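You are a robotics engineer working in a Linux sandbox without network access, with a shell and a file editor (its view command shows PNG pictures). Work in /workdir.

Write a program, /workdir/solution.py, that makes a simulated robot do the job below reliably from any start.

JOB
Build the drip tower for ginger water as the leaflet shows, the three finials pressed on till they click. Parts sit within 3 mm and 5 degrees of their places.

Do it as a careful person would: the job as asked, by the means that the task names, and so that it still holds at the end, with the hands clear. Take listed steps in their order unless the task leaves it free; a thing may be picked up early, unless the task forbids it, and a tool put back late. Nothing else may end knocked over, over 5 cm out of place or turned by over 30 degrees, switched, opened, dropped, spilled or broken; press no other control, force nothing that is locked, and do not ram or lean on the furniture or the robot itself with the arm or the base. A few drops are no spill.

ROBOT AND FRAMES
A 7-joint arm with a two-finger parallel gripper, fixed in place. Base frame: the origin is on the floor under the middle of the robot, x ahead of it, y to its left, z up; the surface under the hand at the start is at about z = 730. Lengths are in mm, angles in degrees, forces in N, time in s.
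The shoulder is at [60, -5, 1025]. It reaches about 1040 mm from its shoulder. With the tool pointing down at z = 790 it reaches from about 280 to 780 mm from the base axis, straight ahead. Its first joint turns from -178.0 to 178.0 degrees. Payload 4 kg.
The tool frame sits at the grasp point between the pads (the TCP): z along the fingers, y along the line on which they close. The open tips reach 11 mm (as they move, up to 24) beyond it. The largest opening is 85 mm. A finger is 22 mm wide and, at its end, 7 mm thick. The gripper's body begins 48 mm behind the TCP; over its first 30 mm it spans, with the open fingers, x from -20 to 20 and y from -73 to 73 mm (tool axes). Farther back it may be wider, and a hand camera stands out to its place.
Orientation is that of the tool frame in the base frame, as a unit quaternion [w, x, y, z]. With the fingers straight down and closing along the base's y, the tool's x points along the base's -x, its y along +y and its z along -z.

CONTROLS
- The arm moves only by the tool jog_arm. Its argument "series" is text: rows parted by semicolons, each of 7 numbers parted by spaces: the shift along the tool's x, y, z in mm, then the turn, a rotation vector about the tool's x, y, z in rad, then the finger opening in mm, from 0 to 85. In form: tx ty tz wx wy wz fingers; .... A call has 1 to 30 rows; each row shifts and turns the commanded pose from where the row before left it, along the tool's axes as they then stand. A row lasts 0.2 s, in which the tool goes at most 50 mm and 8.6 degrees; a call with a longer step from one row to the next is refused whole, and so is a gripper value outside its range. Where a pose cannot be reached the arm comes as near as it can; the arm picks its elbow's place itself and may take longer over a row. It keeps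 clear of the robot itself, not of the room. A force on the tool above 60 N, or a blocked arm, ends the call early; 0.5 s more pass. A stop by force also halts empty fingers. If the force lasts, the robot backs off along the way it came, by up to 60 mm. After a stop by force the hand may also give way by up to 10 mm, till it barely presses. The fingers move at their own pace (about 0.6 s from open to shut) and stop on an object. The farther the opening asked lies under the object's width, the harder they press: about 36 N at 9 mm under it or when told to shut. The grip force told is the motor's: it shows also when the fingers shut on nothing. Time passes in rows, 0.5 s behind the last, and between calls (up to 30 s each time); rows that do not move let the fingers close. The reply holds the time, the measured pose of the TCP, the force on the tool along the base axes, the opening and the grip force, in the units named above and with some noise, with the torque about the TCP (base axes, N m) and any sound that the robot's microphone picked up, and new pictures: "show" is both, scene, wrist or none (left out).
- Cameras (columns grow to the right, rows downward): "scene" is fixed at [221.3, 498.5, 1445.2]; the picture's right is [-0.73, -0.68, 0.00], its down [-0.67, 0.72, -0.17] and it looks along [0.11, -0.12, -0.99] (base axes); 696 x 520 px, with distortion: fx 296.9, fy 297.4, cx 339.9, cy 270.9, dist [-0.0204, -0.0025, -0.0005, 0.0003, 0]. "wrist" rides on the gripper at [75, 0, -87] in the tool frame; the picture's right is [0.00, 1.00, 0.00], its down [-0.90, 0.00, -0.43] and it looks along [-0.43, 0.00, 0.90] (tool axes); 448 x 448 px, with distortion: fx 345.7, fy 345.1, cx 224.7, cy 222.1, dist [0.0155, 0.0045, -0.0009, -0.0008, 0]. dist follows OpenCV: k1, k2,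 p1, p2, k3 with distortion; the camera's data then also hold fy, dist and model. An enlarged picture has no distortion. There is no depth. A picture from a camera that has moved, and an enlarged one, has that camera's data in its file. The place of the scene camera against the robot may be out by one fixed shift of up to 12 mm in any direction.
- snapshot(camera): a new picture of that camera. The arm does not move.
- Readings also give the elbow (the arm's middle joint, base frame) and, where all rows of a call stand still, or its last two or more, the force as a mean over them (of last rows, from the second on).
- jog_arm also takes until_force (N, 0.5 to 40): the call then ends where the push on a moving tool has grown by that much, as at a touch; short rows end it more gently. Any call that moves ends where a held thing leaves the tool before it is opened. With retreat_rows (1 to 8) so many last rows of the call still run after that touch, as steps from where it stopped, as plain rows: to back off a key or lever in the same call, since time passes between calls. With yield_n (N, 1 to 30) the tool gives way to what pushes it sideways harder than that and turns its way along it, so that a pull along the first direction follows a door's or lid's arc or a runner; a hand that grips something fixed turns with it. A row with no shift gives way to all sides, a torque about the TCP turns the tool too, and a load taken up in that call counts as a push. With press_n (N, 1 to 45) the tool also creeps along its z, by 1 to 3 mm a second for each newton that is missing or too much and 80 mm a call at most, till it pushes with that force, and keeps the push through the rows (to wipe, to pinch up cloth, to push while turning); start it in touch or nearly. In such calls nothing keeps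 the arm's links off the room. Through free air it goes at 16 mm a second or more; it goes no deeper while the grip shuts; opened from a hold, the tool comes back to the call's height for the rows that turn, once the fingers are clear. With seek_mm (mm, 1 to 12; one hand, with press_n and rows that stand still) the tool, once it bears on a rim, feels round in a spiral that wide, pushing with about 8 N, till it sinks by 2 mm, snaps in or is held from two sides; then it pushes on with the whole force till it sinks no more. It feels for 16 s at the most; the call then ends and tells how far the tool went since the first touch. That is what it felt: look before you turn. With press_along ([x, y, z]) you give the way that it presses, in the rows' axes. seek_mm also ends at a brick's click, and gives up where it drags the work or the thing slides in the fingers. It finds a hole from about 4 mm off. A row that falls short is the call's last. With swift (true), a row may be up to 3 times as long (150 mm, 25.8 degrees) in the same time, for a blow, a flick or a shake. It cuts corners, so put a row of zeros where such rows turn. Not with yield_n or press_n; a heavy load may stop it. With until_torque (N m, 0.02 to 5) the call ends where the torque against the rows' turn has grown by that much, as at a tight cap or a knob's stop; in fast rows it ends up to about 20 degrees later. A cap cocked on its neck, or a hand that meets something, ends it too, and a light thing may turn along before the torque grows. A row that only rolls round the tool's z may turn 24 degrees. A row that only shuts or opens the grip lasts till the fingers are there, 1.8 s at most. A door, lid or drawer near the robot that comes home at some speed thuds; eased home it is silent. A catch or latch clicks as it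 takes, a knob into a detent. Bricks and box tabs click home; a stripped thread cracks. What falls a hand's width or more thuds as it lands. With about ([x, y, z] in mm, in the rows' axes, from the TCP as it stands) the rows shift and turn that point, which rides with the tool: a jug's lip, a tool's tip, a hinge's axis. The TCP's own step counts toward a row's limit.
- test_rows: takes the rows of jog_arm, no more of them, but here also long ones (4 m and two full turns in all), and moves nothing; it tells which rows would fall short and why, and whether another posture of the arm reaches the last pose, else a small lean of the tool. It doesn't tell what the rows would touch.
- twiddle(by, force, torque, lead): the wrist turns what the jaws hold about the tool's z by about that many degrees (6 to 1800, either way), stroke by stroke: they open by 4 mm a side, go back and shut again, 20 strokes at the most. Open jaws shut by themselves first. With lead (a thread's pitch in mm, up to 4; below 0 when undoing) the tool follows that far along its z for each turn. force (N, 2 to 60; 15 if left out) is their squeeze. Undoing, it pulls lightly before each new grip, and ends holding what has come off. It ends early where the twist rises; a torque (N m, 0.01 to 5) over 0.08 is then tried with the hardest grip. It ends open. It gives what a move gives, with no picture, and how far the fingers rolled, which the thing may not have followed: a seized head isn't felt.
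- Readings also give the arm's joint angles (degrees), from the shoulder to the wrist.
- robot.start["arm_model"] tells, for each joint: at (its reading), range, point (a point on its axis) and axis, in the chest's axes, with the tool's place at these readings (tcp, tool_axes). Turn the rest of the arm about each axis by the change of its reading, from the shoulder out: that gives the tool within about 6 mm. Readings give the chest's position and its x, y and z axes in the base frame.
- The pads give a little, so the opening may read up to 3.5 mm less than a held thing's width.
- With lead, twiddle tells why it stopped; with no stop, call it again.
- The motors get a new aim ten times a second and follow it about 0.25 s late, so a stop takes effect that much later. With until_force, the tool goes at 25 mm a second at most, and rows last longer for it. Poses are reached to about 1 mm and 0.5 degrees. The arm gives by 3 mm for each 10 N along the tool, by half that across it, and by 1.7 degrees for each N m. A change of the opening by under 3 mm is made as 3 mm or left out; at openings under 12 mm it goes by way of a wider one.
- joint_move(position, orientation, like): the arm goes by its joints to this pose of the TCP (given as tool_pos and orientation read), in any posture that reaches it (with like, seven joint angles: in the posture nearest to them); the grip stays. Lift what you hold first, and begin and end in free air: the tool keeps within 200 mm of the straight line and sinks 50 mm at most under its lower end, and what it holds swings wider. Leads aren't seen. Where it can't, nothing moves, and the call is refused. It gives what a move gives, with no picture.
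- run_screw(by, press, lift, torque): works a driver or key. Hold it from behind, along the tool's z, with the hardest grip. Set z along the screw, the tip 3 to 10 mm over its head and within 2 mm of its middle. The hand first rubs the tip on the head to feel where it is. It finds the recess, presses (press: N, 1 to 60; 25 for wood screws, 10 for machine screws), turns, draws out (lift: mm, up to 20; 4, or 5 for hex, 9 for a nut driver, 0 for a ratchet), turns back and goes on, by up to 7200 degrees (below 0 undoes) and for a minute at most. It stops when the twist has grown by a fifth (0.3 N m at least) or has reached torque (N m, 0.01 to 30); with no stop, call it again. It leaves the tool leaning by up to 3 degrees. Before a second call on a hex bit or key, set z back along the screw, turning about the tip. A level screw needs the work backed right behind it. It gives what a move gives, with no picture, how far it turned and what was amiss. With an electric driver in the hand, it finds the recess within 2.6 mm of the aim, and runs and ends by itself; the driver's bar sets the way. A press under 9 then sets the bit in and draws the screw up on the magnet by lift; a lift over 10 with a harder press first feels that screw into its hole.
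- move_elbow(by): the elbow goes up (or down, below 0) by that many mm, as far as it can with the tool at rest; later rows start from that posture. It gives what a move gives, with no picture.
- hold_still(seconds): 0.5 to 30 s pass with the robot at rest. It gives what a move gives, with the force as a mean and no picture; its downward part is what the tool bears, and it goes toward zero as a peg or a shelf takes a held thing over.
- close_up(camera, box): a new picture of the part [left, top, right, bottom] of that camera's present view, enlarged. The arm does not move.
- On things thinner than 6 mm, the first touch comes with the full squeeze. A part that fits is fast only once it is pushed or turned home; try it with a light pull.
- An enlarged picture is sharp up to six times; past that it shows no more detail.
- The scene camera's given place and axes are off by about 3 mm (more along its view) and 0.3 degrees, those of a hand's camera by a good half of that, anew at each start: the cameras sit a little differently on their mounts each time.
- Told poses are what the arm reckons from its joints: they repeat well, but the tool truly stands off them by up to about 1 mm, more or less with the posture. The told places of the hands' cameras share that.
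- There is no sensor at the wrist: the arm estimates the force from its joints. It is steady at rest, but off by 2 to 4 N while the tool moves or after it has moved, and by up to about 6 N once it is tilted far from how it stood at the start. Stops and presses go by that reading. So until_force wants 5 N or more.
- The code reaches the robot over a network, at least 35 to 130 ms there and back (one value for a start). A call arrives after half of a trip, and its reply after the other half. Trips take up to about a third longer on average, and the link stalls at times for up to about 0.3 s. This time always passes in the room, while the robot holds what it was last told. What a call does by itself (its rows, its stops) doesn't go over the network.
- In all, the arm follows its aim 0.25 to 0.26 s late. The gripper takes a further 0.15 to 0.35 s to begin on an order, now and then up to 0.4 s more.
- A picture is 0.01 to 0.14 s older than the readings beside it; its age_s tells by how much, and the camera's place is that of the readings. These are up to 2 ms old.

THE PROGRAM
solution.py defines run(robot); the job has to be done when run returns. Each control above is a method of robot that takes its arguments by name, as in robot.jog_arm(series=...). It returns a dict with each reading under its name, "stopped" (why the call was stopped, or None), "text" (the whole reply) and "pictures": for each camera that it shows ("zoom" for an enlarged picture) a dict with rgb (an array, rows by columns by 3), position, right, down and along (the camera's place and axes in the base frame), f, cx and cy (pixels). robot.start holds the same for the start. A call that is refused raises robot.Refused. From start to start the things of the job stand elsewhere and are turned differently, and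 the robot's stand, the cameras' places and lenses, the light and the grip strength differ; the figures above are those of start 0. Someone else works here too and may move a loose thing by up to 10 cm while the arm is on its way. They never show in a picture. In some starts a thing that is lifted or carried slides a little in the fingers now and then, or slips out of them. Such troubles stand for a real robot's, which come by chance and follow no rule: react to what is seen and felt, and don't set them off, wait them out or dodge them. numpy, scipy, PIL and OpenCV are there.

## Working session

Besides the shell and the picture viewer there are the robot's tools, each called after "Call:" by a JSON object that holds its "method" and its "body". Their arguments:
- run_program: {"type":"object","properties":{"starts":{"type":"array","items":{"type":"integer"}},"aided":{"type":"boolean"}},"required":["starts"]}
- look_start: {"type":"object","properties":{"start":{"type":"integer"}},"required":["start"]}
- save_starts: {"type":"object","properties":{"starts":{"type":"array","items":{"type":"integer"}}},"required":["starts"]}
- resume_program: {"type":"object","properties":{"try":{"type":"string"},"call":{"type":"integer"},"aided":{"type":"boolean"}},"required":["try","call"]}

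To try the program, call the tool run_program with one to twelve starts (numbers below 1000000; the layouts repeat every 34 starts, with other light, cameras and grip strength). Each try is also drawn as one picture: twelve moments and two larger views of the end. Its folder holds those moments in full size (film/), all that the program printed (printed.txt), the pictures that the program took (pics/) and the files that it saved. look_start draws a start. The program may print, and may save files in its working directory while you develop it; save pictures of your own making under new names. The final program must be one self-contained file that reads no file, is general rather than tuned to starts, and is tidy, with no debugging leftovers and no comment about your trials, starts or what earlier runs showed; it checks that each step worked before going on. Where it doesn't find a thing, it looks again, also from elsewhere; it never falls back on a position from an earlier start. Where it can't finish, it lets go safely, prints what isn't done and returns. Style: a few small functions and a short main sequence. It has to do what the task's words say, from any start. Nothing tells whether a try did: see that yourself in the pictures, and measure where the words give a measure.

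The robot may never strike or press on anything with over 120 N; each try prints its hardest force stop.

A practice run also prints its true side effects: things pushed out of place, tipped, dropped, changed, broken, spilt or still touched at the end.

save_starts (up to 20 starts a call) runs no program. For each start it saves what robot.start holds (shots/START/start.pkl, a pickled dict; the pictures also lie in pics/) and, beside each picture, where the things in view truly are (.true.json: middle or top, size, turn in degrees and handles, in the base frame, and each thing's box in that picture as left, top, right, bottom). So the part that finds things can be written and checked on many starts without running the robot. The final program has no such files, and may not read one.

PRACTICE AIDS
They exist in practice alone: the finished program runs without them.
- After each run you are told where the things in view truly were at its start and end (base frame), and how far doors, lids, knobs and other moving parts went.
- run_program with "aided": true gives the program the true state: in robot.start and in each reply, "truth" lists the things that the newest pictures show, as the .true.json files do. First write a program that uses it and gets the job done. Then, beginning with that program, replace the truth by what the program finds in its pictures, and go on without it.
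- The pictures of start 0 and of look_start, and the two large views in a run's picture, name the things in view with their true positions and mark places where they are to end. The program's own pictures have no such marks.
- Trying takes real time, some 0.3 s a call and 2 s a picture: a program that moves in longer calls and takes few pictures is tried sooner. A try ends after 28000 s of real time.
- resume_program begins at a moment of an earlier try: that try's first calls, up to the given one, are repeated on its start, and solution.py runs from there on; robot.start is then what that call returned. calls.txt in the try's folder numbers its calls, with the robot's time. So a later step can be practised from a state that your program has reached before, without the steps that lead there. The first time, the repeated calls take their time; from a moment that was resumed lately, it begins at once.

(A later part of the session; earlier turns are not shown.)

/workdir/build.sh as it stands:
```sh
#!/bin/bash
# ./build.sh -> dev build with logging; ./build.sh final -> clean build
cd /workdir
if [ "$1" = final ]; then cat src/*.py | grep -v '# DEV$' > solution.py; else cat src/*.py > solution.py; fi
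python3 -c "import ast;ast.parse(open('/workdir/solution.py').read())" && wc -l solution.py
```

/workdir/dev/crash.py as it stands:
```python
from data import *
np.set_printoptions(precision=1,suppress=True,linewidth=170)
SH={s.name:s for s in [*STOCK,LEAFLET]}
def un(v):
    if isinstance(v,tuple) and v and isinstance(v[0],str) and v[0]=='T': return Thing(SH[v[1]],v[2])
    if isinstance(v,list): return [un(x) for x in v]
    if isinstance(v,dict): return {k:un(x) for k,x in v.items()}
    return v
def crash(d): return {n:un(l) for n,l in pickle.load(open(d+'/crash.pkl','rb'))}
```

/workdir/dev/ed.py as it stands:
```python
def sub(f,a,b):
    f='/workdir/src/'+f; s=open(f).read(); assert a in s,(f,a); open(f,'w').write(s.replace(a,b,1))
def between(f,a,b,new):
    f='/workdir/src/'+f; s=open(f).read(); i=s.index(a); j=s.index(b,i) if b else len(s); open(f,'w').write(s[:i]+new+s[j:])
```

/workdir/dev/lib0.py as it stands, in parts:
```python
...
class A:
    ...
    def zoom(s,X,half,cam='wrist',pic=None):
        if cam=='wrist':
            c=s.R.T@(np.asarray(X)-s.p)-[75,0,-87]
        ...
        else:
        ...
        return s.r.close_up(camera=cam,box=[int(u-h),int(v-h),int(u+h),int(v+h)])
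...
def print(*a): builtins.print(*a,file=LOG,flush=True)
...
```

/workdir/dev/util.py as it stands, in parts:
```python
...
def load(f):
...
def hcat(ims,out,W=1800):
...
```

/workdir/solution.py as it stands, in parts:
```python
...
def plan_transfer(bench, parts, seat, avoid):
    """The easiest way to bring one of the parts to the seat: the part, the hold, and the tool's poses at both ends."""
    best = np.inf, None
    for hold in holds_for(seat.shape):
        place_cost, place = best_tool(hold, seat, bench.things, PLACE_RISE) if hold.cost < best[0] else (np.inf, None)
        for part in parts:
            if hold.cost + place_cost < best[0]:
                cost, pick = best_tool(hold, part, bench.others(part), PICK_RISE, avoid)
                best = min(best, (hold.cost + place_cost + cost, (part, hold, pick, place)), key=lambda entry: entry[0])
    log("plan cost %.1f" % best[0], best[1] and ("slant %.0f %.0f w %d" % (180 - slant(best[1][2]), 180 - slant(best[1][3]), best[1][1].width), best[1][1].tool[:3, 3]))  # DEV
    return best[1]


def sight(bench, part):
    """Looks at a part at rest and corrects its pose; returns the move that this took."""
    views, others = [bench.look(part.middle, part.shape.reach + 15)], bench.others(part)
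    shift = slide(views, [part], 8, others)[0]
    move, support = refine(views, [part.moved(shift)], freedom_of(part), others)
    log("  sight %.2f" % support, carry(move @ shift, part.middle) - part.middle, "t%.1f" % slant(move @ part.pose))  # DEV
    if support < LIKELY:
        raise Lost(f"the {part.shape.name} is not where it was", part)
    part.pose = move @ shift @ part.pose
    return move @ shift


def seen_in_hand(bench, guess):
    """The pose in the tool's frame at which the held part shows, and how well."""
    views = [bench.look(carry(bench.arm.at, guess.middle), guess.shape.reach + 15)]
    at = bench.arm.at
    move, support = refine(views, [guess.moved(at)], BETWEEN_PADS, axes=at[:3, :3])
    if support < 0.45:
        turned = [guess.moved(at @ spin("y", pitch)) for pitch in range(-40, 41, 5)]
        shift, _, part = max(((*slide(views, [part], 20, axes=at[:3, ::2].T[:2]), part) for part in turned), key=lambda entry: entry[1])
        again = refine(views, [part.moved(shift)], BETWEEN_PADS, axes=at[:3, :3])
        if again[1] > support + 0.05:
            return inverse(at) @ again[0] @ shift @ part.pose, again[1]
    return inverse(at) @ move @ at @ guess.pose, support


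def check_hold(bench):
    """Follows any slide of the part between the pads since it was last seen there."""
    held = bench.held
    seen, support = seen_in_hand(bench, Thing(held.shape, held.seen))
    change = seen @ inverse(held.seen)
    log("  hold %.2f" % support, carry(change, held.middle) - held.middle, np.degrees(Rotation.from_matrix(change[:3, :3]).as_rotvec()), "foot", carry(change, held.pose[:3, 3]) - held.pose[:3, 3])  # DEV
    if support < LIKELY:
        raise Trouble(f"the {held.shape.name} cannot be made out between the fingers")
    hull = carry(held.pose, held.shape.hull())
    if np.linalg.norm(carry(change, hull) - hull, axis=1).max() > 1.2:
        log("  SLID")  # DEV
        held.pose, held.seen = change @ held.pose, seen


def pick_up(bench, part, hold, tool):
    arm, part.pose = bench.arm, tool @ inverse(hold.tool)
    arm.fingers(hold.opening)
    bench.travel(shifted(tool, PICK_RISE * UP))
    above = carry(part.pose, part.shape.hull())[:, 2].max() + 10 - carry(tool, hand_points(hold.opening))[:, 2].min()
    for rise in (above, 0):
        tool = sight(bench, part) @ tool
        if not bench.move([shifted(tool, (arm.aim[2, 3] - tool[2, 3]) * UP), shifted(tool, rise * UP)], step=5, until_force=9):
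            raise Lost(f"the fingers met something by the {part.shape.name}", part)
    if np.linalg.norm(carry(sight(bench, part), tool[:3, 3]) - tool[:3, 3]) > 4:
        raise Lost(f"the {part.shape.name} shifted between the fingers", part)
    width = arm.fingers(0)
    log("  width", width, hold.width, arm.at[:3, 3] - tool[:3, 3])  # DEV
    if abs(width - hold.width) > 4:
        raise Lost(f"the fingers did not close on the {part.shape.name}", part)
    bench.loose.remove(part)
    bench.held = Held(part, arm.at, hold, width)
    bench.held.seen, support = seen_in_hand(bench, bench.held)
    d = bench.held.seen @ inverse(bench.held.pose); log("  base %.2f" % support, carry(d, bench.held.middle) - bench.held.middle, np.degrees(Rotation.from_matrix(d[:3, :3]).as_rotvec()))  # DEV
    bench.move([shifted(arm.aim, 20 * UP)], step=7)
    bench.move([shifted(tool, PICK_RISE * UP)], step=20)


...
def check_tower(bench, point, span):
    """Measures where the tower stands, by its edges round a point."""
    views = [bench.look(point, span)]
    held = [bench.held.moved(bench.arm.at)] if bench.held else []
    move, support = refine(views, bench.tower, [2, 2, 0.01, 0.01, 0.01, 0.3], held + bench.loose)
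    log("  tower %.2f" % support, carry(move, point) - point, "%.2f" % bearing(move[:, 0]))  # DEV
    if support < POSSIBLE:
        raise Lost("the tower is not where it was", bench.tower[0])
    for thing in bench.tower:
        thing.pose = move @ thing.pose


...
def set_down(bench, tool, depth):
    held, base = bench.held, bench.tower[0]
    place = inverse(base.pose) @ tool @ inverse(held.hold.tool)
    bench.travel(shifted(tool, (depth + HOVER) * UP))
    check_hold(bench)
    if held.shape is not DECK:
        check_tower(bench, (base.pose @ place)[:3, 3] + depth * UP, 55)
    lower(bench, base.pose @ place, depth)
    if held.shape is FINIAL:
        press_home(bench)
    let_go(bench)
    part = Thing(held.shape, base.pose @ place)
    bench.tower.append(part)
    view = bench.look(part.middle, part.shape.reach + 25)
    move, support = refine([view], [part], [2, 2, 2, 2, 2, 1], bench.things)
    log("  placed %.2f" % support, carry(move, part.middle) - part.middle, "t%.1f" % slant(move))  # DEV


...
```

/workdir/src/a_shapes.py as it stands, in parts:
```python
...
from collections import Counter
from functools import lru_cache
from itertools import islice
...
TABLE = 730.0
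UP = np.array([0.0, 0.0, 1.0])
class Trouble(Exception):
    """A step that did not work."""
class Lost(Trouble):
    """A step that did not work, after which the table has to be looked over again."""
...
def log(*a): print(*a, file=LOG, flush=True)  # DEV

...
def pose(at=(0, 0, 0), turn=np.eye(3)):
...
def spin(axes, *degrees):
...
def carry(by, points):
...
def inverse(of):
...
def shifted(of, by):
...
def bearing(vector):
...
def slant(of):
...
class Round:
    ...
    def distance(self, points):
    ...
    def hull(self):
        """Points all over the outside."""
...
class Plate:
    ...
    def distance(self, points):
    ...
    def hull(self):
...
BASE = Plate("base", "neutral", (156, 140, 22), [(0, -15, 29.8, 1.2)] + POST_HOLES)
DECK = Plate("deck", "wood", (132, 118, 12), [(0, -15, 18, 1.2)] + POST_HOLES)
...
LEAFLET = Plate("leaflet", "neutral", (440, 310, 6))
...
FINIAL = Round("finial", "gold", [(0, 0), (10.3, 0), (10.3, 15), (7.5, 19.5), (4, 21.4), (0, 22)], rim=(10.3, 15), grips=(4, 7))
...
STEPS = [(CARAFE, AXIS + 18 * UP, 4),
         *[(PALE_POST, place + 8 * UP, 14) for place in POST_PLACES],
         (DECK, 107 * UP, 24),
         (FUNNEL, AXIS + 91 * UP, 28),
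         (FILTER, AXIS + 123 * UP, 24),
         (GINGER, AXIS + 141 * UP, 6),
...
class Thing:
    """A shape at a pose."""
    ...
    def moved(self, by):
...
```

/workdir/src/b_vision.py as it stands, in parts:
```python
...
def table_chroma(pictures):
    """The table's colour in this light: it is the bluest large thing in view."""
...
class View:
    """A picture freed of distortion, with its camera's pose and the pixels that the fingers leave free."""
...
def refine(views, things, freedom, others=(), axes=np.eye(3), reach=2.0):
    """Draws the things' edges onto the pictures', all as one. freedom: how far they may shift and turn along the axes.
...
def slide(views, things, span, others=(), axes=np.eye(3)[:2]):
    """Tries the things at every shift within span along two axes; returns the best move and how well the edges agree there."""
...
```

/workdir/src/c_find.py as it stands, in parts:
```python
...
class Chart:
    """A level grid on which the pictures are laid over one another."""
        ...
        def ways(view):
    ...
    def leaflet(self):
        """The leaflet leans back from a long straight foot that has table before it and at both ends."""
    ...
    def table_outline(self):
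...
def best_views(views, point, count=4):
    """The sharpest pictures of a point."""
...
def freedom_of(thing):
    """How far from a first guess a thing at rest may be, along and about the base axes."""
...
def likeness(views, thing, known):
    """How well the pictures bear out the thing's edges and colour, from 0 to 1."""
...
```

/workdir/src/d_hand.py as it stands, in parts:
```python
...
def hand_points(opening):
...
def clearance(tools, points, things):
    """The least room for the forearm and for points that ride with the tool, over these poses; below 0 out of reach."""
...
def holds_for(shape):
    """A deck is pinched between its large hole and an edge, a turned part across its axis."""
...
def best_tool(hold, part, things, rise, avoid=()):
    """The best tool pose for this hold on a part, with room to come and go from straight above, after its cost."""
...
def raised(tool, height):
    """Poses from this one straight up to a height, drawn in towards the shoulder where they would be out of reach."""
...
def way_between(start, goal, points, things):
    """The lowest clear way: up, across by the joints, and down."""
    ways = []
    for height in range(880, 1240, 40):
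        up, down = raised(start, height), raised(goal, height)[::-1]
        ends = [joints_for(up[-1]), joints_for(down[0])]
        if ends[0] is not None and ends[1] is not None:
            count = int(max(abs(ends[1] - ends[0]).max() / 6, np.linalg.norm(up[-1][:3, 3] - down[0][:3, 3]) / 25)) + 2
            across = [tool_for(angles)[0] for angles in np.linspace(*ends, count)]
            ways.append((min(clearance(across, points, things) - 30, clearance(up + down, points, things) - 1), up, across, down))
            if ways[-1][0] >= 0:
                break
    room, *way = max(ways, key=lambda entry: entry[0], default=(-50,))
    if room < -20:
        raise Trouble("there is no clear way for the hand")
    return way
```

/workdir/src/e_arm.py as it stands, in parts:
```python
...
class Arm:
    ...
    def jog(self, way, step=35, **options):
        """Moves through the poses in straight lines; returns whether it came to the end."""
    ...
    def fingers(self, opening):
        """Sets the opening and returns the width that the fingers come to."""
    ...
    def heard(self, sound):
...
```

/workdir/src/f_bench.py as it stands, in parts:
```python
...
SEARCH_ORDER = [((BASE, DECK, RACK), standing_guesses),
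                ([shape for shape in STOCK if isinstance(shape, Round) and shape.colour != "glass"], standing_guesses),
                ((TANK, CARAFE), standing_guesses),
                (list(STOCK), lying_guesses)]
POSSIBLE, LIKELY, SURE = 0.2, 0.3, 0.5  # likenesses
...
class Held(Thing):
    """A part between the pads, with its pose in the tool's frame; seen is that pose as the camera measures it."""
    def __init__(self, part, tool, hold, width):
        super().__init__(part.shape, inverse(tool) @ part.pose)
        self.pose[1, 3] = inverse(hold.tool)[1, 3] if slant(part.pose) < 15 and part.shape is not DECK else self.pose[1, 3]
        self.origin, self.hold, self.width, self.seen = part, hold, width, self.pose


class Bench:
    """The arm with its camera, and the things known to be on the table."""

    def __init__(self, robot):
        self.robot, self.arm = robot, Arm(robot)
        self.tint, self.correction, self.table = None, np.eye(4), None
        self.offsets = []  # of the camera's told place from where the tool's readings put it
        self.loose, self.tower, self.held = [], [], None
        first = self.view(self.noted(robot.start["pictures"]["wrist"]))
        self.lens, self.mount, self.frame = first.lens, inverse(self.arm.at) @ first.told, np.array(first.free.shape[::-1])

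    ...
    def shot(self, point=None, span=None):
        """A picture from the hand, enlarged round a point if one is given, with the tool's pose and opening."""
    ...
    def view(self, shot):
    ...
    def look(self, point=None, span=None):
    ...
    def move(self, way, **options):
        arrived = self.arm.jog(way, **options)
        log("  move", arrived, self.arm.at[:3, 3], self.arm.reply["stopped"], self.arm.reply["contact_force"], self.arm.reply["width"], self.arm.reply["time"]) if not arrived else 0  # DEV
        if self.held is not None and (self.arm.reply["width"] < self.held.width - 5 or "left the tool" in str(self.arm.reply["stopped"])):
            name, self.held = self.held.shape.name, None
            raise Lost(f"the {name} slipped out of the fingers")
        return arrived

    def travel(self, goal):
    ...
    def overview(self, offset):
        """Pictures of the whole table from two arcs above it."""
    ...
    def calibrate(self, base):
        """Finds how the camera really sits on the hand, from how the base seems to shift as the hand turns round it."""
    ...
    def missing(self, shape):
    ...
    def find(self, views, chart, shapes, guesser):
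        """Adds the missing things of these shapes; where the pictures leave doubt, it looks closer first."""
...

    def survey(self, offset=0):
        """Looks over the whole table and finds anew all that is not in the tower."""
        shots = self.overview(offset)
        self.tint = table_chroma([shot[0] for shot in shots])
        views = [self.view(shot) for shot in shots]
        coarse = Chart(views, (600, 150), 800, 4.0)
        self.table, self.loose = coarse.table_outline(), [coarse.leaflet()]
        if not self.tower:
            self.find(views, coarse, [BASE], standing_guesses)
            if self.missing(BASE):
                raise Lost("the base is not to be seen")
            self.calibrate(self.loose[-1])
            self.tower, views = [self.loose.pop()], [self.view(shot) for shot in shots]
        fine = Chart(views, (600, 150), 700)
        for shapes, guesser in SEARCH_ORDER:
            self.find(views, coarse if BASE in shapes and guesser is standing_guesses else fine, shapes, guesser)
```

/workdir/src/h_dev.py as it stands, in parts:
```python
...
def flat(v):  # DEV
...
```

View /workdir/runs/020_start5/film.png

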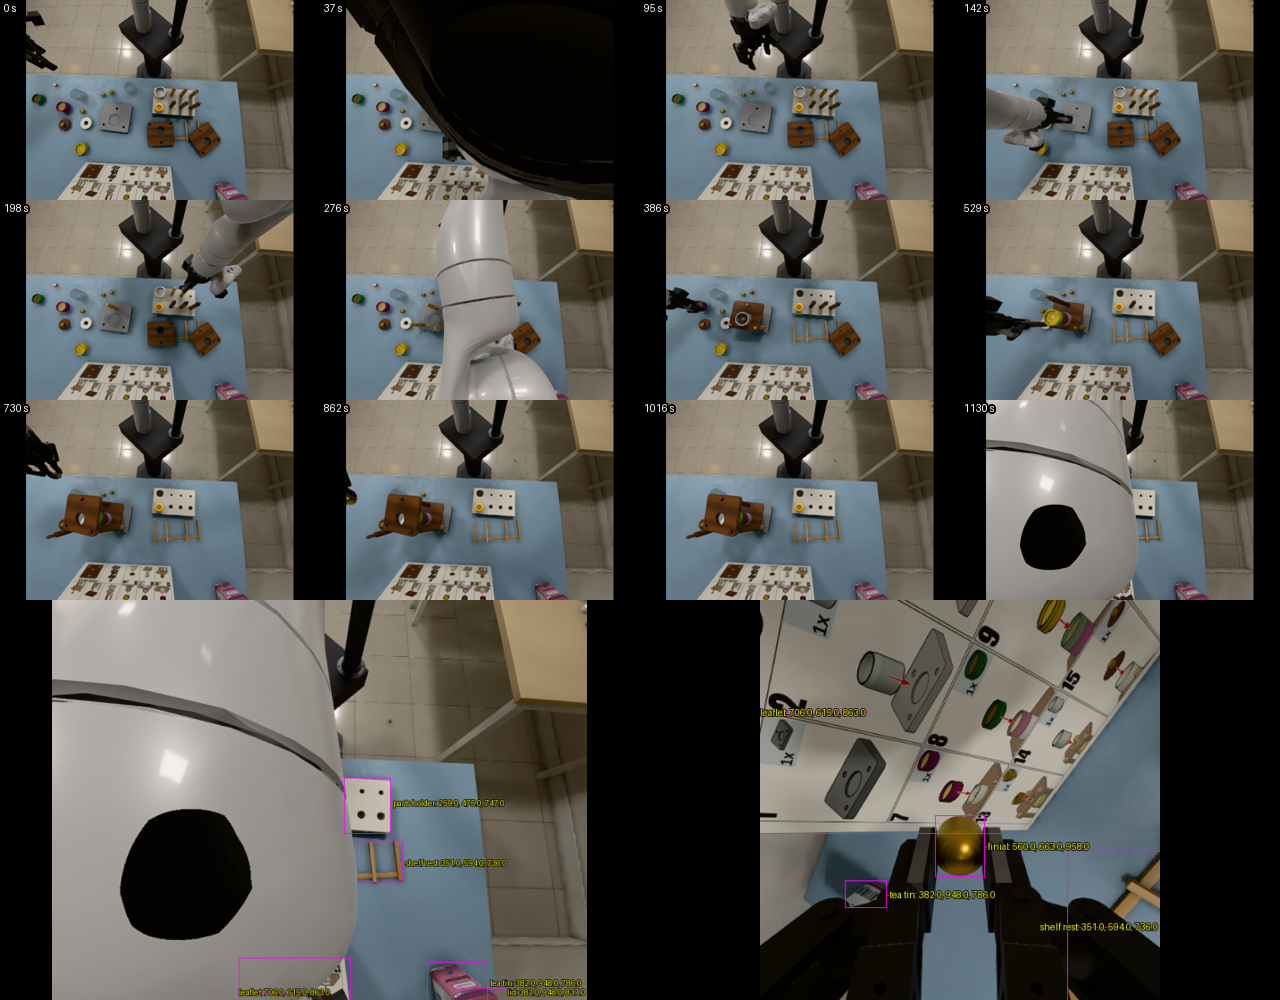

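```bash
cd /workdir && head -3 runs/020_start5/log.txt | cut -c1-200; ls runs/020_start5/pics | head -50 | tr '\n' ' '; ls runs/020_start5/pics | wc -l; du -sh runs/020_start5 runs; df -h /workdir | tail -1; python3 - <<'E'
import pickle,json,glob,numpy as np
np.set_printoptions(precision=2,suppress=True)
for s in (0,1,16,19,26,28): print(s,pickle.load(open(f'dev/corr{s}.pkl','rb'))[:3,3])
S={}
for f in glob.glob('shots/*/pics/*.true.json'):
    d=json.load(open(f))
    for t in (d if isinstance(d,list) else d.get('things',d.get('truth'))): S.setdefault(t['name'],set()).add(tuple(t['size']))
for k,v in S.items(): print(k,list(v)[:4])
E
cat runs/020_start5/pics/$(ls runs/020_start5/pics | grep json | sed -n 30p)
```

```text
found base 0.64 [536. 330. 730.] t0|
calibrate [ 0.5  0.1 -3.6 -0.1 -0.  -0.1 -1.  -0.1  0. ] cost 5.3 5
found deck 0.83 [418. 546. 743.] t0| deck 0.78 [273. 714. 741.] t7| rack 0.73 [259. 475. 730.] t0|
000_scene.json 000_scene.png 000_wrist.json 000_wrist.png 004_wrist.json 004_wrist.png 006_wrist.json 006_wrist.png 008_wrist.json 008_wrist.png 011_wrist.json 011_wrist.png 013_wrist.json 013_wrist.png 016_wrist.json 016_wrist.png 018_wrist.json 018_wrist.png 020_wrist.json 020_wrist.png 023_wrist.json 023_wrist.png 025_wrist.json 025_wrist.png 028_wrist.json 028_wrist.png 030_wrist.json 030_wrist.png 032_wrist.json 032_wrist.png 035_wrist.json 035_wrist.png 037_wrist.json 037_wrist.png 041_zoom.json 041_zoom.png 045_zoom.json 045_zoom.png 049_zoom.json 049_zoom.png 053_zoom.json 053_zoom.png 057_zoom.json 057_zoom.png 061_zoom.json 061_zoom.png 065_zoom.json 065_zoom.png 069_zoom.json 069_zoom.png 430
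52M	runs/020_start5
343M	runs
/dev/vda        252G  1.9G   80G   3% /
0 [-0.6   3.06 -3.51]
1 [0.29 2.45 1.86]
16 [-0.56 -0.08 -1.14]
19 [ 1.21  2.24 -1.74]
26 [ 0.68  1.76 -1.6 ]
28 [ 1.65 -0.42  1.2 ]
tower base [(156.0, 140.0, 22.0)]
pale post [(18.0, 18.0, 123.0)]
dark post [(18.0, 18.0, 144.0)]
tower deck [(132.0, 118.0, 12.0)]
ginger basket [(53.0, 53.0, 34.0)]
cumin basket [(53.0, 53.0, 26.0)]
lemon peel basket [(53.0, 53.0, 26.0)]
carafe [(58.0, 58.0, 62.0)]
drip funnel [(53.0, 53.0, 56.0)]
filter disc [(44.0, 44.0, 17.0)]
drip valve [(41.0, 41.0, 48.0)]
{"position": [432.7, 320.6, 864.5], "right": [0.7104, -0.7038, -0.0023], "down": [-0.6344, -0.6418, 0.4309], "along": [-0.3048, -0.3046, -0.9024], "f": 497.8, "cx": 224.6, "cy": 129.6, "age_s": 0.099}
```

```bash
cd /workdir && cat >> src/h_dev.py <<'E'
LOOKS = []  # DEV
def dev_look(bench, view, tag, extra=None):  # DEV
    import pickle  # DEV
    LOOKS.append(dict(tag=tag, lens=view.lens, told=view.told, camera=view.camera, at=bench.arm.at, width=bench.arm.reply["width"], tint=bench.tint, extra=flat(extra), **flat(bench)))  # DEV
    pickle.dump(LOOKS, open("looks.pkl", "wb"))  # DEV
E
cat > dev/t9.py <<'E'
from crash import *
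from util import load
import re
d='../runs/020_start5'
calls=[l.split() for l in open(d+'/calls.txt')]
files=sorted(glob.glob(d+'/pics/*zoom.png'))
print(len(files))
ims=[]
for f in files:
    n=int(f.split('/')[-1][:3]); t=float(calls[n-1][1])
    if 330<t<660:
        im=Image.open(f).resize((150,150)); 
        from PIL import ImageDraw
        ImageDraw.Draw(im).text((2,2),str(n),fill='red'); ims.append(im)
hcat(ims,'../v/a.png',1560)
E
cd dev; rm -f ../v/a.png; python3 t9.py
```

```text
153Traceback (most recent call last):
  File "/workdir/dev/t9.py", line 10, in <module>
    n=int(f.split('/')[-1][:3]); t=float(calls[n-1][1])
                                         ~~~~~^^^^^
IndexError: list index out of range
```

View /workdir/v/a.png

```text
The path /workdir/v/a.png does not exist. Please provide a valid path.
```

```bash
cd /workdir && cat > src/g_build.py <<'E'


# ---------------------------------------------------------------- picking up

PICK_RISE, PLACE_RISE, HOVER = 100, 70, 25
BETWEEN_PADS = [3, 0.3, 3, 0.3, 4, 0.3]  # how a part may shift and turn along the tool's axes


def plan_transfer(bench, seat, avoid):
    """The easiest way to bring a part to the seat: the part, the hold, and the tool's pose for picking it up."""
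    parts, best = [thing for thing in bench.loose if thing.shape is seat.shape], (np.inf, None)
    if not parts:
        raise Lost(f"no {seat.shape.name} is to be seen")
    for hold in holds_for(seat.shape):
        place_cost = best_tool(hold, seat, bench.things, PLACE_RISE)[0] if hold.cost < best[0] else np.inf
        for part in parts:
            if hold.cost + place_cost < best[0]:
                cost, tool = best_tool(hold, part, bench.others(part), PICK_RISE, avoid)
                best = min(best, (hold.cost + place_cost + cost, (part, hold, tool)), key=lambda entry: entry[0])
    log("plan cost %.1f" % best[0], best[1] and ("slant %.0f w %d" % (180 - slant(best[1][2]), best[1][1].width), best[1][1].tool[:3, 3], best[1][0].middle))  # DEV
    if best[1] is None:
        raise Lost(f"no grip on the {seat.shape.name} leaves the hand room")
    return best[1]


def sight(bench, part):
    """Looks at a part at rest and corrects its pose; returns the move that this took."""
    views, others = [bench.look(part.middle, part.shape.reach + 15)], bench.others(part)
    shift = slide(views, [part], 8, others)[0]
    move, support = refine(views, [part.moved(shift)], freedom_of(part), others)
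    log("  sight %.2f" % support, carry(move @ shift, part.middle) - part.middle, "t%.1f" % slant(move @ part.pose)); dev_look(bench, views[0], "sight", part.moved(move @ shift))  # DEV
    if support < LIKELY:
        bench.loose.remove(part)
        raise Lost(f"the {part.shape.name} is not where it was")
    part.pose = move @ shift @ part.pose
    return move @ shift


def fit_in_hand(bench, view, guess):
    """The pose in the tool's frame at which the held part shows, and how well."""
    at = bench.arm.at
    move, support = refine([view], [guess.moved(at)], BETWEEN_PADS, axes=at[:3, :3])
    turned = [guess.moved(at @ spin("y", pitch)) for pitch in range(-40, 41, 5)]
    shift, _, part = max(((*slide([view], [part], 20, axes=at[:3, ::2].T[:2]), part) for part in turned), key=lambda entry: entry[1])
    again = refine([view], [part.moved(shift)], BETWEEN_PADS, axes=at[:3, :3])
    if again[1] > support + 0.05:
        return inverse(at) @ again[0] @ shift @ part.pose, again[1]
    return inverse(at) @ move @ at @ guess.pose, support


def check_hold(bench):
    """Follows any slide of the part between the pads since it was last seen there."""
    held = bench.held
    view, before = bench.look(carry(bench.arm.at, held.middle), held.shape.reach + 15), Thing(held.shape, held.seen)
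    unmoved = refine([view], [before.moved(bench.arm.at)], [0.2] * 3 + [0.05] * 3, reach=1)[1]
    seen, support = fit_in_hand(bench, view, before)
    change = seen @ inverse(held.seen)
    log("  hold %.2f %.2f" % (unmoved, support), carry(change, held.middle) - held.middle, np.degrees(Rotation.from_matrix(change[:3, :3]).as_rotvec()), "foot", carry(change, held.pose[:3, 3]) - held.pose[:3, 3], "w", bench.arm.reply["width"]); dev_look(bench, view, "hold", Thing(held.shape, seen))  # DEV
    if support < LIKELY:
        raise Trouble(f"the {held.shape.name} cannot be made out between the fingers")
    if support > unmoved + 0.06:
        log("  SLID")  # DEV
        held.pose, held.seen = change @ held.pose, seen


def pick_up(bench, part, hold, tool):
    arm, part.pose = bench.arm, tool @ inverse(hold.tool)
    arm.fingers(hold.opening)
    bench.travel(shifted(tool, PICK_RISE * UP))
    above = carry(part.pose, part.shape.hull())[:, 2].max() + 10 - carry(tool, hand_points(hold.opening))[:, 2].min()
    for rise in (above, 0):
        tool = sight(bench, part) @ tool
        if not bench.move([shifted(tool, (arm.aim[2, 3] - tool[2, 3]) * UP), shifted(tool, rise * UP)], step=5, until_force=9):
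            raise Lost(f"the fingers met something by the {part.shape.name}")
    if np.linalg.norm(carry(sight(bench, part), tool[:3, 3]) - tool[:3, 3]) > 4:
        raise Trouble(f"the {part.shape.name} shifted between the fingers")
    width = arm.fingers(0)
    log("  width", width, hold.width, arm.at[:3, 3] - tool[:3, 3])  # DEV
    if abs(width - hold.width) > 4:
        arm.fingers(hold.opening)
        raise Lost(f"the fingers did not close on the {part.shape.name}")
    bench.loose.remove(part)
    bench.held = Held(part, arm.at, hold, width)
    view = bench.look(part.middle, part.shape.reach + 15)
    bench.held.seen, support = fit_in_hand(bench, view, bench.held)
    d = bench.held.seen @ inverse(bench.held.pose); log("  base %.2f" % support, carry(d, bench.held.middle) - bench.held.middle, np.degrees(Rotation.from_matrix(d[:3, :3]).as_rotvec())); dev_look(bench, view, "base", Thing(part.shape, bench.held.seen))  # DEV
    bench.move([shifted(arm.aim, 20 * UP)], step=7)
    bench.move([shifted(tool, PICK_RISE * UP)], step=20)
    check_hold(bench)


# ---------------------------------------------------------------- setting down

PROBES = [(0, 0, 0)] + [carry(spin("z", angle + side), [radius, 0, 0])
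                        for radius, angles in ((1.8, (0, 60, 120)), (3.6, (0, 30, 150, 60, 120, 90)))
                        for angle in angles for side in (0, 180)]


def check_seat(bench, seat, depth):
    """Measures where the seat is by the parts that make it up, and moves it and the tower to match."""
    mates = [thing for thing in bench.tower if thing.distance(carry(seat.pose, seat.shape.hull())).min() < 3]
    views, others = [bench.look(seat.pose[:3, 3] + depth * UP, 55)], bench.things + [bench.held.moved(bench.arm.at)]
    move, support = refine(views, mates, [1.5, 1.5, 0.01, 0.01, 0.01, 0.01], others)
    log("  seat %.2f" % support, move[:3, 3], [t.shape.name for t in mates]); dev_look(bench, views[0], "seat", [t.moved(move) for t in mates])  # DEV
    if support < POSSIBLE:
        raise Lost("the tower is not where it was")
    for thing in bench.tower + [seat]:
        thing.pose = move @ thing.pose


def lower(bench, goal, depth):
    """Lowers the tool gently till the held part bears on something; returns how far above the goal that is."""
    for height, step in ((depth + 3, 5), (depth - 5, 1), (3, 2.5), (-8, 1)):
        if bench.arm.aim[2, 3] > goal[2, 3] + height and not bench.move([shifted(goal, height * UP)], step=step, until_force=8):
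            log("  in", bench.arm.at[:3, 3] - goal[:3, 3], bench.arm.reply["contact_force"], "click" * bench.arm.heard("click"))  # DEV
            return bench.arm.at[2, 3] - goal[2, 3]
    raise Lost(f"the {bench.held.shape.name} found nothing to stand on")


def insert(bench, seat, depth):
    """Brings the held part into its seat, trying again round about where it comes to rest on the rim."""
    for probe in PROBES:
        goal = seat.pose @ inverse(bench.held.pose)
        goal = shifted(goal, carry(spin("z", bearing(goal[:, 0])), probe))
        bench.move([shifted(goal, (depth + HOVER) * UP)], step=10)
        if lower(bench, goal, depth) < (depth - 2.5 if seat.shape is FINIAL else min(0.6 * depth, 7)):
            return
        bench.move([shifted(bench.arm.aim, HOVER * UP)], step=10)
        check_hold(bench)
    raise Trouble(f"the {seat.shape.name} does not go into its seat")


def press_home(bench):
    """Pushes down harder and harder; returns whether there was a click."""
    arm, clicked = bench.arm, bench.arm.heard("click")
    for _ in range(14):
        if clicked or arm.reply["contact_force"][2] > 46:
            break
        aim = shifted(arm.aim, -2 * UP)
        bench.move([aim], step=1)
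        arm.aim, clicked = aim, arm.heard("click")
        log("  press", arm.at[:3, 3] - arm.aim[:3, 3], "%.1f" % arm.at[2, 3], arm.reply["contact_force"], arm.reply["text"].replace("\n", "|") if clicked else "")  # DEV
    bench.move([shifted(arm.aim, (arm.at[2, 3] - arm.aim[2, 3]) * UP)], step=3)
    return clicked


def let_go(bench):
    opening, bench.held = bench.held.hold.opening, None
    bench.arm.fingers(opening)
    bench.move([shifted(bench.arm.aim, PLACE_RISE * UP)], step=10)


def is_seated(bench, views, part):
    move, support = refine(views, [part], [1.5, 1.5, 1.5, 1.5, 1.5, 1], bench.things)
    log("  placed %.2f" % support, carry(move, part.middle) - part.middle, "t%.1f" % slant(move)); dev_look(bench, views[0], "placed", part.moved(move))  # DEV
    return support > LIKELY


def set_down(bench, seat, depth):
    held = bench.held
    tool = best_tool(held.as_held(), seat, bench.things, PLACE_RISE)[1]
    if tool is None:
        raise Trouble(f"the {seat.shape.name} cannot be set down as it is held")
    seat.pose = tool @ held.pose
    bench.travel(shifted(tool, PLACE_RISE * UP))
    check_hold(bench)
    bench.move([shifted(seat.pose @ inverse(held.pose), (depth + HOVER) * UP)], step=10)
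    if seat.shape is not DECK:
        check_seat(bench, seat, depth)
    insert(bench, seat, depth)
    if seat.shape is FINIAL:
        press_home(bench)
    let_go(bench)
    bench.tower.append(seat)
    if not is_seated(bench, [bench.look(seat.middle, seat.shape.reach + 25)], seat):
        log("  NOT SEATED")  # DEV


def put_back(bench):
    """Returns the held part to where it was taken from."""
    origin = bench.held.origin
    bench.travel(shifted(origin.pose @ inverse(bench.held.pose), PLACE_RISE * UP))
    insert(bench, origin, 30)
    let_go(bench)
    bench.loose.append(origin)


# ---------------------------------------------------------------- the job

def install(bench, shape, place, depth):
    """Carries out one step, afresh after each trouble; returns whether it is done."""
    tried = []
    for attempt in range(6):
        try:
            if bench.held is not None:
                put_back(bench)
            if bench.in_doubt:
                bench.survey(offset=5 * (attempt % 3) - 5 * (attempt > 0))
            seat = Thing(shape, bench.tower[0].pose @ pose(place))
            part, hold, tool = plan_transfer(bench, seat, tried)
            tried.append(tool)
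            pick_up(bench, part, hold, tool)
            set_down(bench, seat, depth)
            return True
        except Trouble as trouble:
            print(f"Trying again: {trouble}.")
            log("TROUBLE", trouble, bench.arm.reply["time"], bench.arm.at[:3, 3]); dev_dump()  # DEV
            bench.in_doubt |= isinstance(trouble, Lost)
            bench.arm.jog(raised(bench.arm.aim, bench.arm.aim[2, 3] + PLACE_RISE)[1:], step=10)
    return False


def run(robot):
    bench = Bench(robot)
    bench.arm.jog(raised(bench.arm.aim, 1060))
    for number, (shape, place, depth) in enumerate(STEPS):
        log("==", shape.name, bench.arm.reply["time"])  # DEV
        if not install(bench, shape, place, depth):
            print("Not in place:", ", ".join(shape.name for shape, _, _ in STEPS[number:]))
            return
    print("The drip tower is built.")
E
cat > src/h_dev.py <<'E'
import pickle, sys  # DEV
run0, LOOKS, DUMPS = run, [], []  # DEV
def dev_dump():  # DEV
    tb, out = sys.exc_info()[2], []  # DEV
    while tb:  # DEV
        out.append((tb.tb_frame.f_code.co_name, {k: flat(v) for k, v in tb.tb_frame.f_locals.items() if flat(v) is not None})); tb = tb.tb_next  # DEV
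    pickle.dump(out, open("crash%d.pkl" % len(DUMPS), "wb")); DUMPS.append(1)  # DEV
def run(robot):  # DEV
    try: run0(robot)  # DEV
    except Exception: dev_dump(); raise  # DEV
    finally: pickle.dump(LOOKS, open("looks.pkl", "wb"))  # DEV
def flat(v):  # DEV
    if isinstance(v, Thing): return ("T", v.shape.name, v.pose.copy())  # DEV
    if isinstance(v, Bench): return dict(tower=flat(v.tower), loose=flat(v.loose), aim=v.arm.aim, held=flat(v.held))  # DEV
    if isinstance(v, (list, tuple)): return [flat(x) for x in v]  # DEV
    return v if isinstance(v, (np.ndarray, int, float, str)) else None  # DEV
def dev_look(bench, view, tag, extra=None):  # DEV
    LOOKS.append(dict(tag=tag, lens=view.lens, told=view.told, correction=bench.correction, offset=np.median(bench.offsets, axis=0), at=bench.arm.at, width=bench.arm.reply["width"], tint=bench.tint, extra=flat(extra), time=bench.arm.reply["time"], **flat(bench)))  # DEV
E
cd dev; python3 - <<'E'
from ed import *
sub('f_bench.py','''        self.origin, self.hold, self.width, self.seen = part, hold, width, self.pose
''','''        self.origin, self.hold, self.width, self.seen = part, hold, width, self.pose

    def as_held(self):
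        hold = copy(self.hold)
        hold.tool = inverse(self.pose)
        return hold
''')
sub('a_shapes.py','from functools','from copy import copy\nfrom functools')
sub('f_bench.py','self.loose, self.tower, self.held = [], [], None','self.loose, self.tower, self.held, self.in_doubt = [], [], None, True')
between('f_bench.py','    def survey(',None,'''    def still_there(self, views, thing):
        views = best_views(views, thing.middle)
        return bool(views) and likeness(views, thing, self.things) > LIKELY

    def survey(self, offset):
        """Looks over the whole table, forgets what is no longer where it was, and finds what is missing."""
        shots = self.overview(offset)
        self.tint = table_chroma([shot[0] for shot in shots])
        views = [self.view(shot) for shot in shots]
        coarse = Chart(views, (600, 150), 800, 4.0)
        if not self.tower:
            self.table, self.loose = coarse.table_outline(), [coarse.leaflet()]
            self.find(views, coarse, [BASE], standing_guesses)
            if self.missing(BASE):
                raise Lost("the base is not to be seen")
            self.calibrate(self.loose[-1])
            self.tower, views = [self.loose.pop()], [self.view(shot) for shot in shots]
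        self.loose = [thing for thing in self.loose if thing.shape is LEAFLET or self.still_there(views, thing)]
        fine = Chart(views, (600, 150), 700)
        for shapes, guesser in SEARCH_ORDER:
            self.find(views, coarse if BASE in shapes and guesser is standing_guesses else fine, shapes, guesser)
        self.in_doubt = False
''')
sub('d_hand.py','''            ways.append((min(clearance(across, points, things) - 30, clearance(up + down, points, things) - 1), up, across, down))
''','''            lowest = min(carry(tool, points)[:, 2].min() for tool in across) - TABLE - 125
            ways.append((min(lowest, clearance(across, points, things) - 30, clearance(up + down, points, things) - 1), up, across, down))
''')
s=open('crash.py').read()
s=s.replace("def crash(d): return {n:un(l) for n,l in pickle.load(open(d+'/crash.pkl','rb'))}","def crash(d,k=0): return {n:un(l) for n,l in pickle.load(open(d+f'/crash{k}.pkl','rb'))}")
s+='''
from util import load
import json
def rundir(s,k=-1): return sorted(glob.glob(f'/workdir/runs/*_start{s}'))[k]
def looks(d):
    L=un(pickle.load(open(d+'/looks.pkl','rb')))
    J=[(f,json.load(open(f))) for f in sorted(glob.glob(d+'/pics/*.json')) if 'true' not in f and 'scene' not in f]
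    k=0
    for l in L:
        p=l['told'][:3,3]+l['offset']
        e=[np.linalg.norm(np.array(j['position'])-p)+abs(j['cx']-l['lens'][0,2])+abs(j['cy']-l['lens'][1,2])+abs(j['f']-l['lens'][0,0])+1e-4*i+(i<k)*0.3 for i,(f,j) in enumerate(J)]
        k=int(np.argmin(e)); l['file']=J[k][0]; k+=1
    return L
def view_of(l,corr=None): return View(load(l['file']),l['at'],l['width'],l['tint'],l['offset'],l['correction'] if corr is None else corr)
'''
open('crash.py','w').write(s)
E
cd ..; ./build.sh
```

```text
1279 solution.py
```

Call:
{"method": "run_program", "body": {"starts": [5]}}

```text
start 5: the program ran to its end; ended at 1140 s after 757 calls; force stops 0; side effects: none; picture: runs/021_start5/film.png
truly, at the start (base frame, mm): tower base middle [536.0, 329.0, 741.0], turned 131.0 degrees; pale post middle [176.0, 514.0, 811.0], turned -47.0 degrees; dark post middle [222.0, 556.0, 814.0], turned -47.0 degrees; pale post middle [211.0, 477.0, 811.0], turned -47.0 degrees; dark post middle [256.0, 520.0, 814.0], turned -47.0 degrees; pale post middle [245.0, 441.0, 811.0], turned -47.0 degrees; dark post middle [290.0, 484.0, 814.0], turned -47.0 degrees; tower deck middle [273.0, 714.0, 746.0], turned 172.0 degrees; tower deck middle [418.0, 545.0, 748.0], turned -40.0 degrees; ginger basket middle [714.0, 95.0, 747.0], turned 38.0 degrees; cumin basket middle [803.0, -49.0, 743.0], turned 127.0 degrees; lemon peel basket middle [763.0, 335.0, 743.0], turned -4.0 degrees; carafe middle [381.0, 267.0, 761.0], turned 77.0 degrees; drip funnel middle [283.0, 395.0, 764.0], turned -47.0 degrees; filter disc middle [684.0, -52.0, 738.0], turned 122.0 degrees; drip valve middle [339.0, 447.0, 760.0], turned -47.0 degrees
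truly, at the end (base frame, mm): tower base middle [536.0, 329.0, 741.0], turned 131.0 degrees; pale post middle [537.0, 398.0, 799.0], turned -66.0 degrees; dark post middle [538.0, 398.0, 921.0], turned -66.0 degrees; tower deck middle [537.0, 330.0, 977.0], turned 131.0 degrees; tower deck middle [537.0, 329.0, 843.0], turned 131.0 degrees; ginger basket middle [550.0, 339.0, 888.0], turned 63.0 degrees; drip funnel middle [549.0, 338.0, 849.0], turned -66.0 degrees; drip valve middle [548.0, 339.0, 979.0], turned -140.0 degrees; water tank middle [548.0, 339.0, 1027.0], turned -84.0 degrees; tank lid middle [548.0, 339.0, 1071.0], turned -45.0 degrees; finial middle [605.0, 319.0, 994.0], turned 164.0 degrees; finial middle [538.0, 398.0, 994.0], turned 54.0 degrees; finial middle [503.0, 300.0, 995.0], turned -20.0 degrees
Trying again: the valve is not where it was.
Trying again: the valve is not where it was.
The drip tower is built.
```

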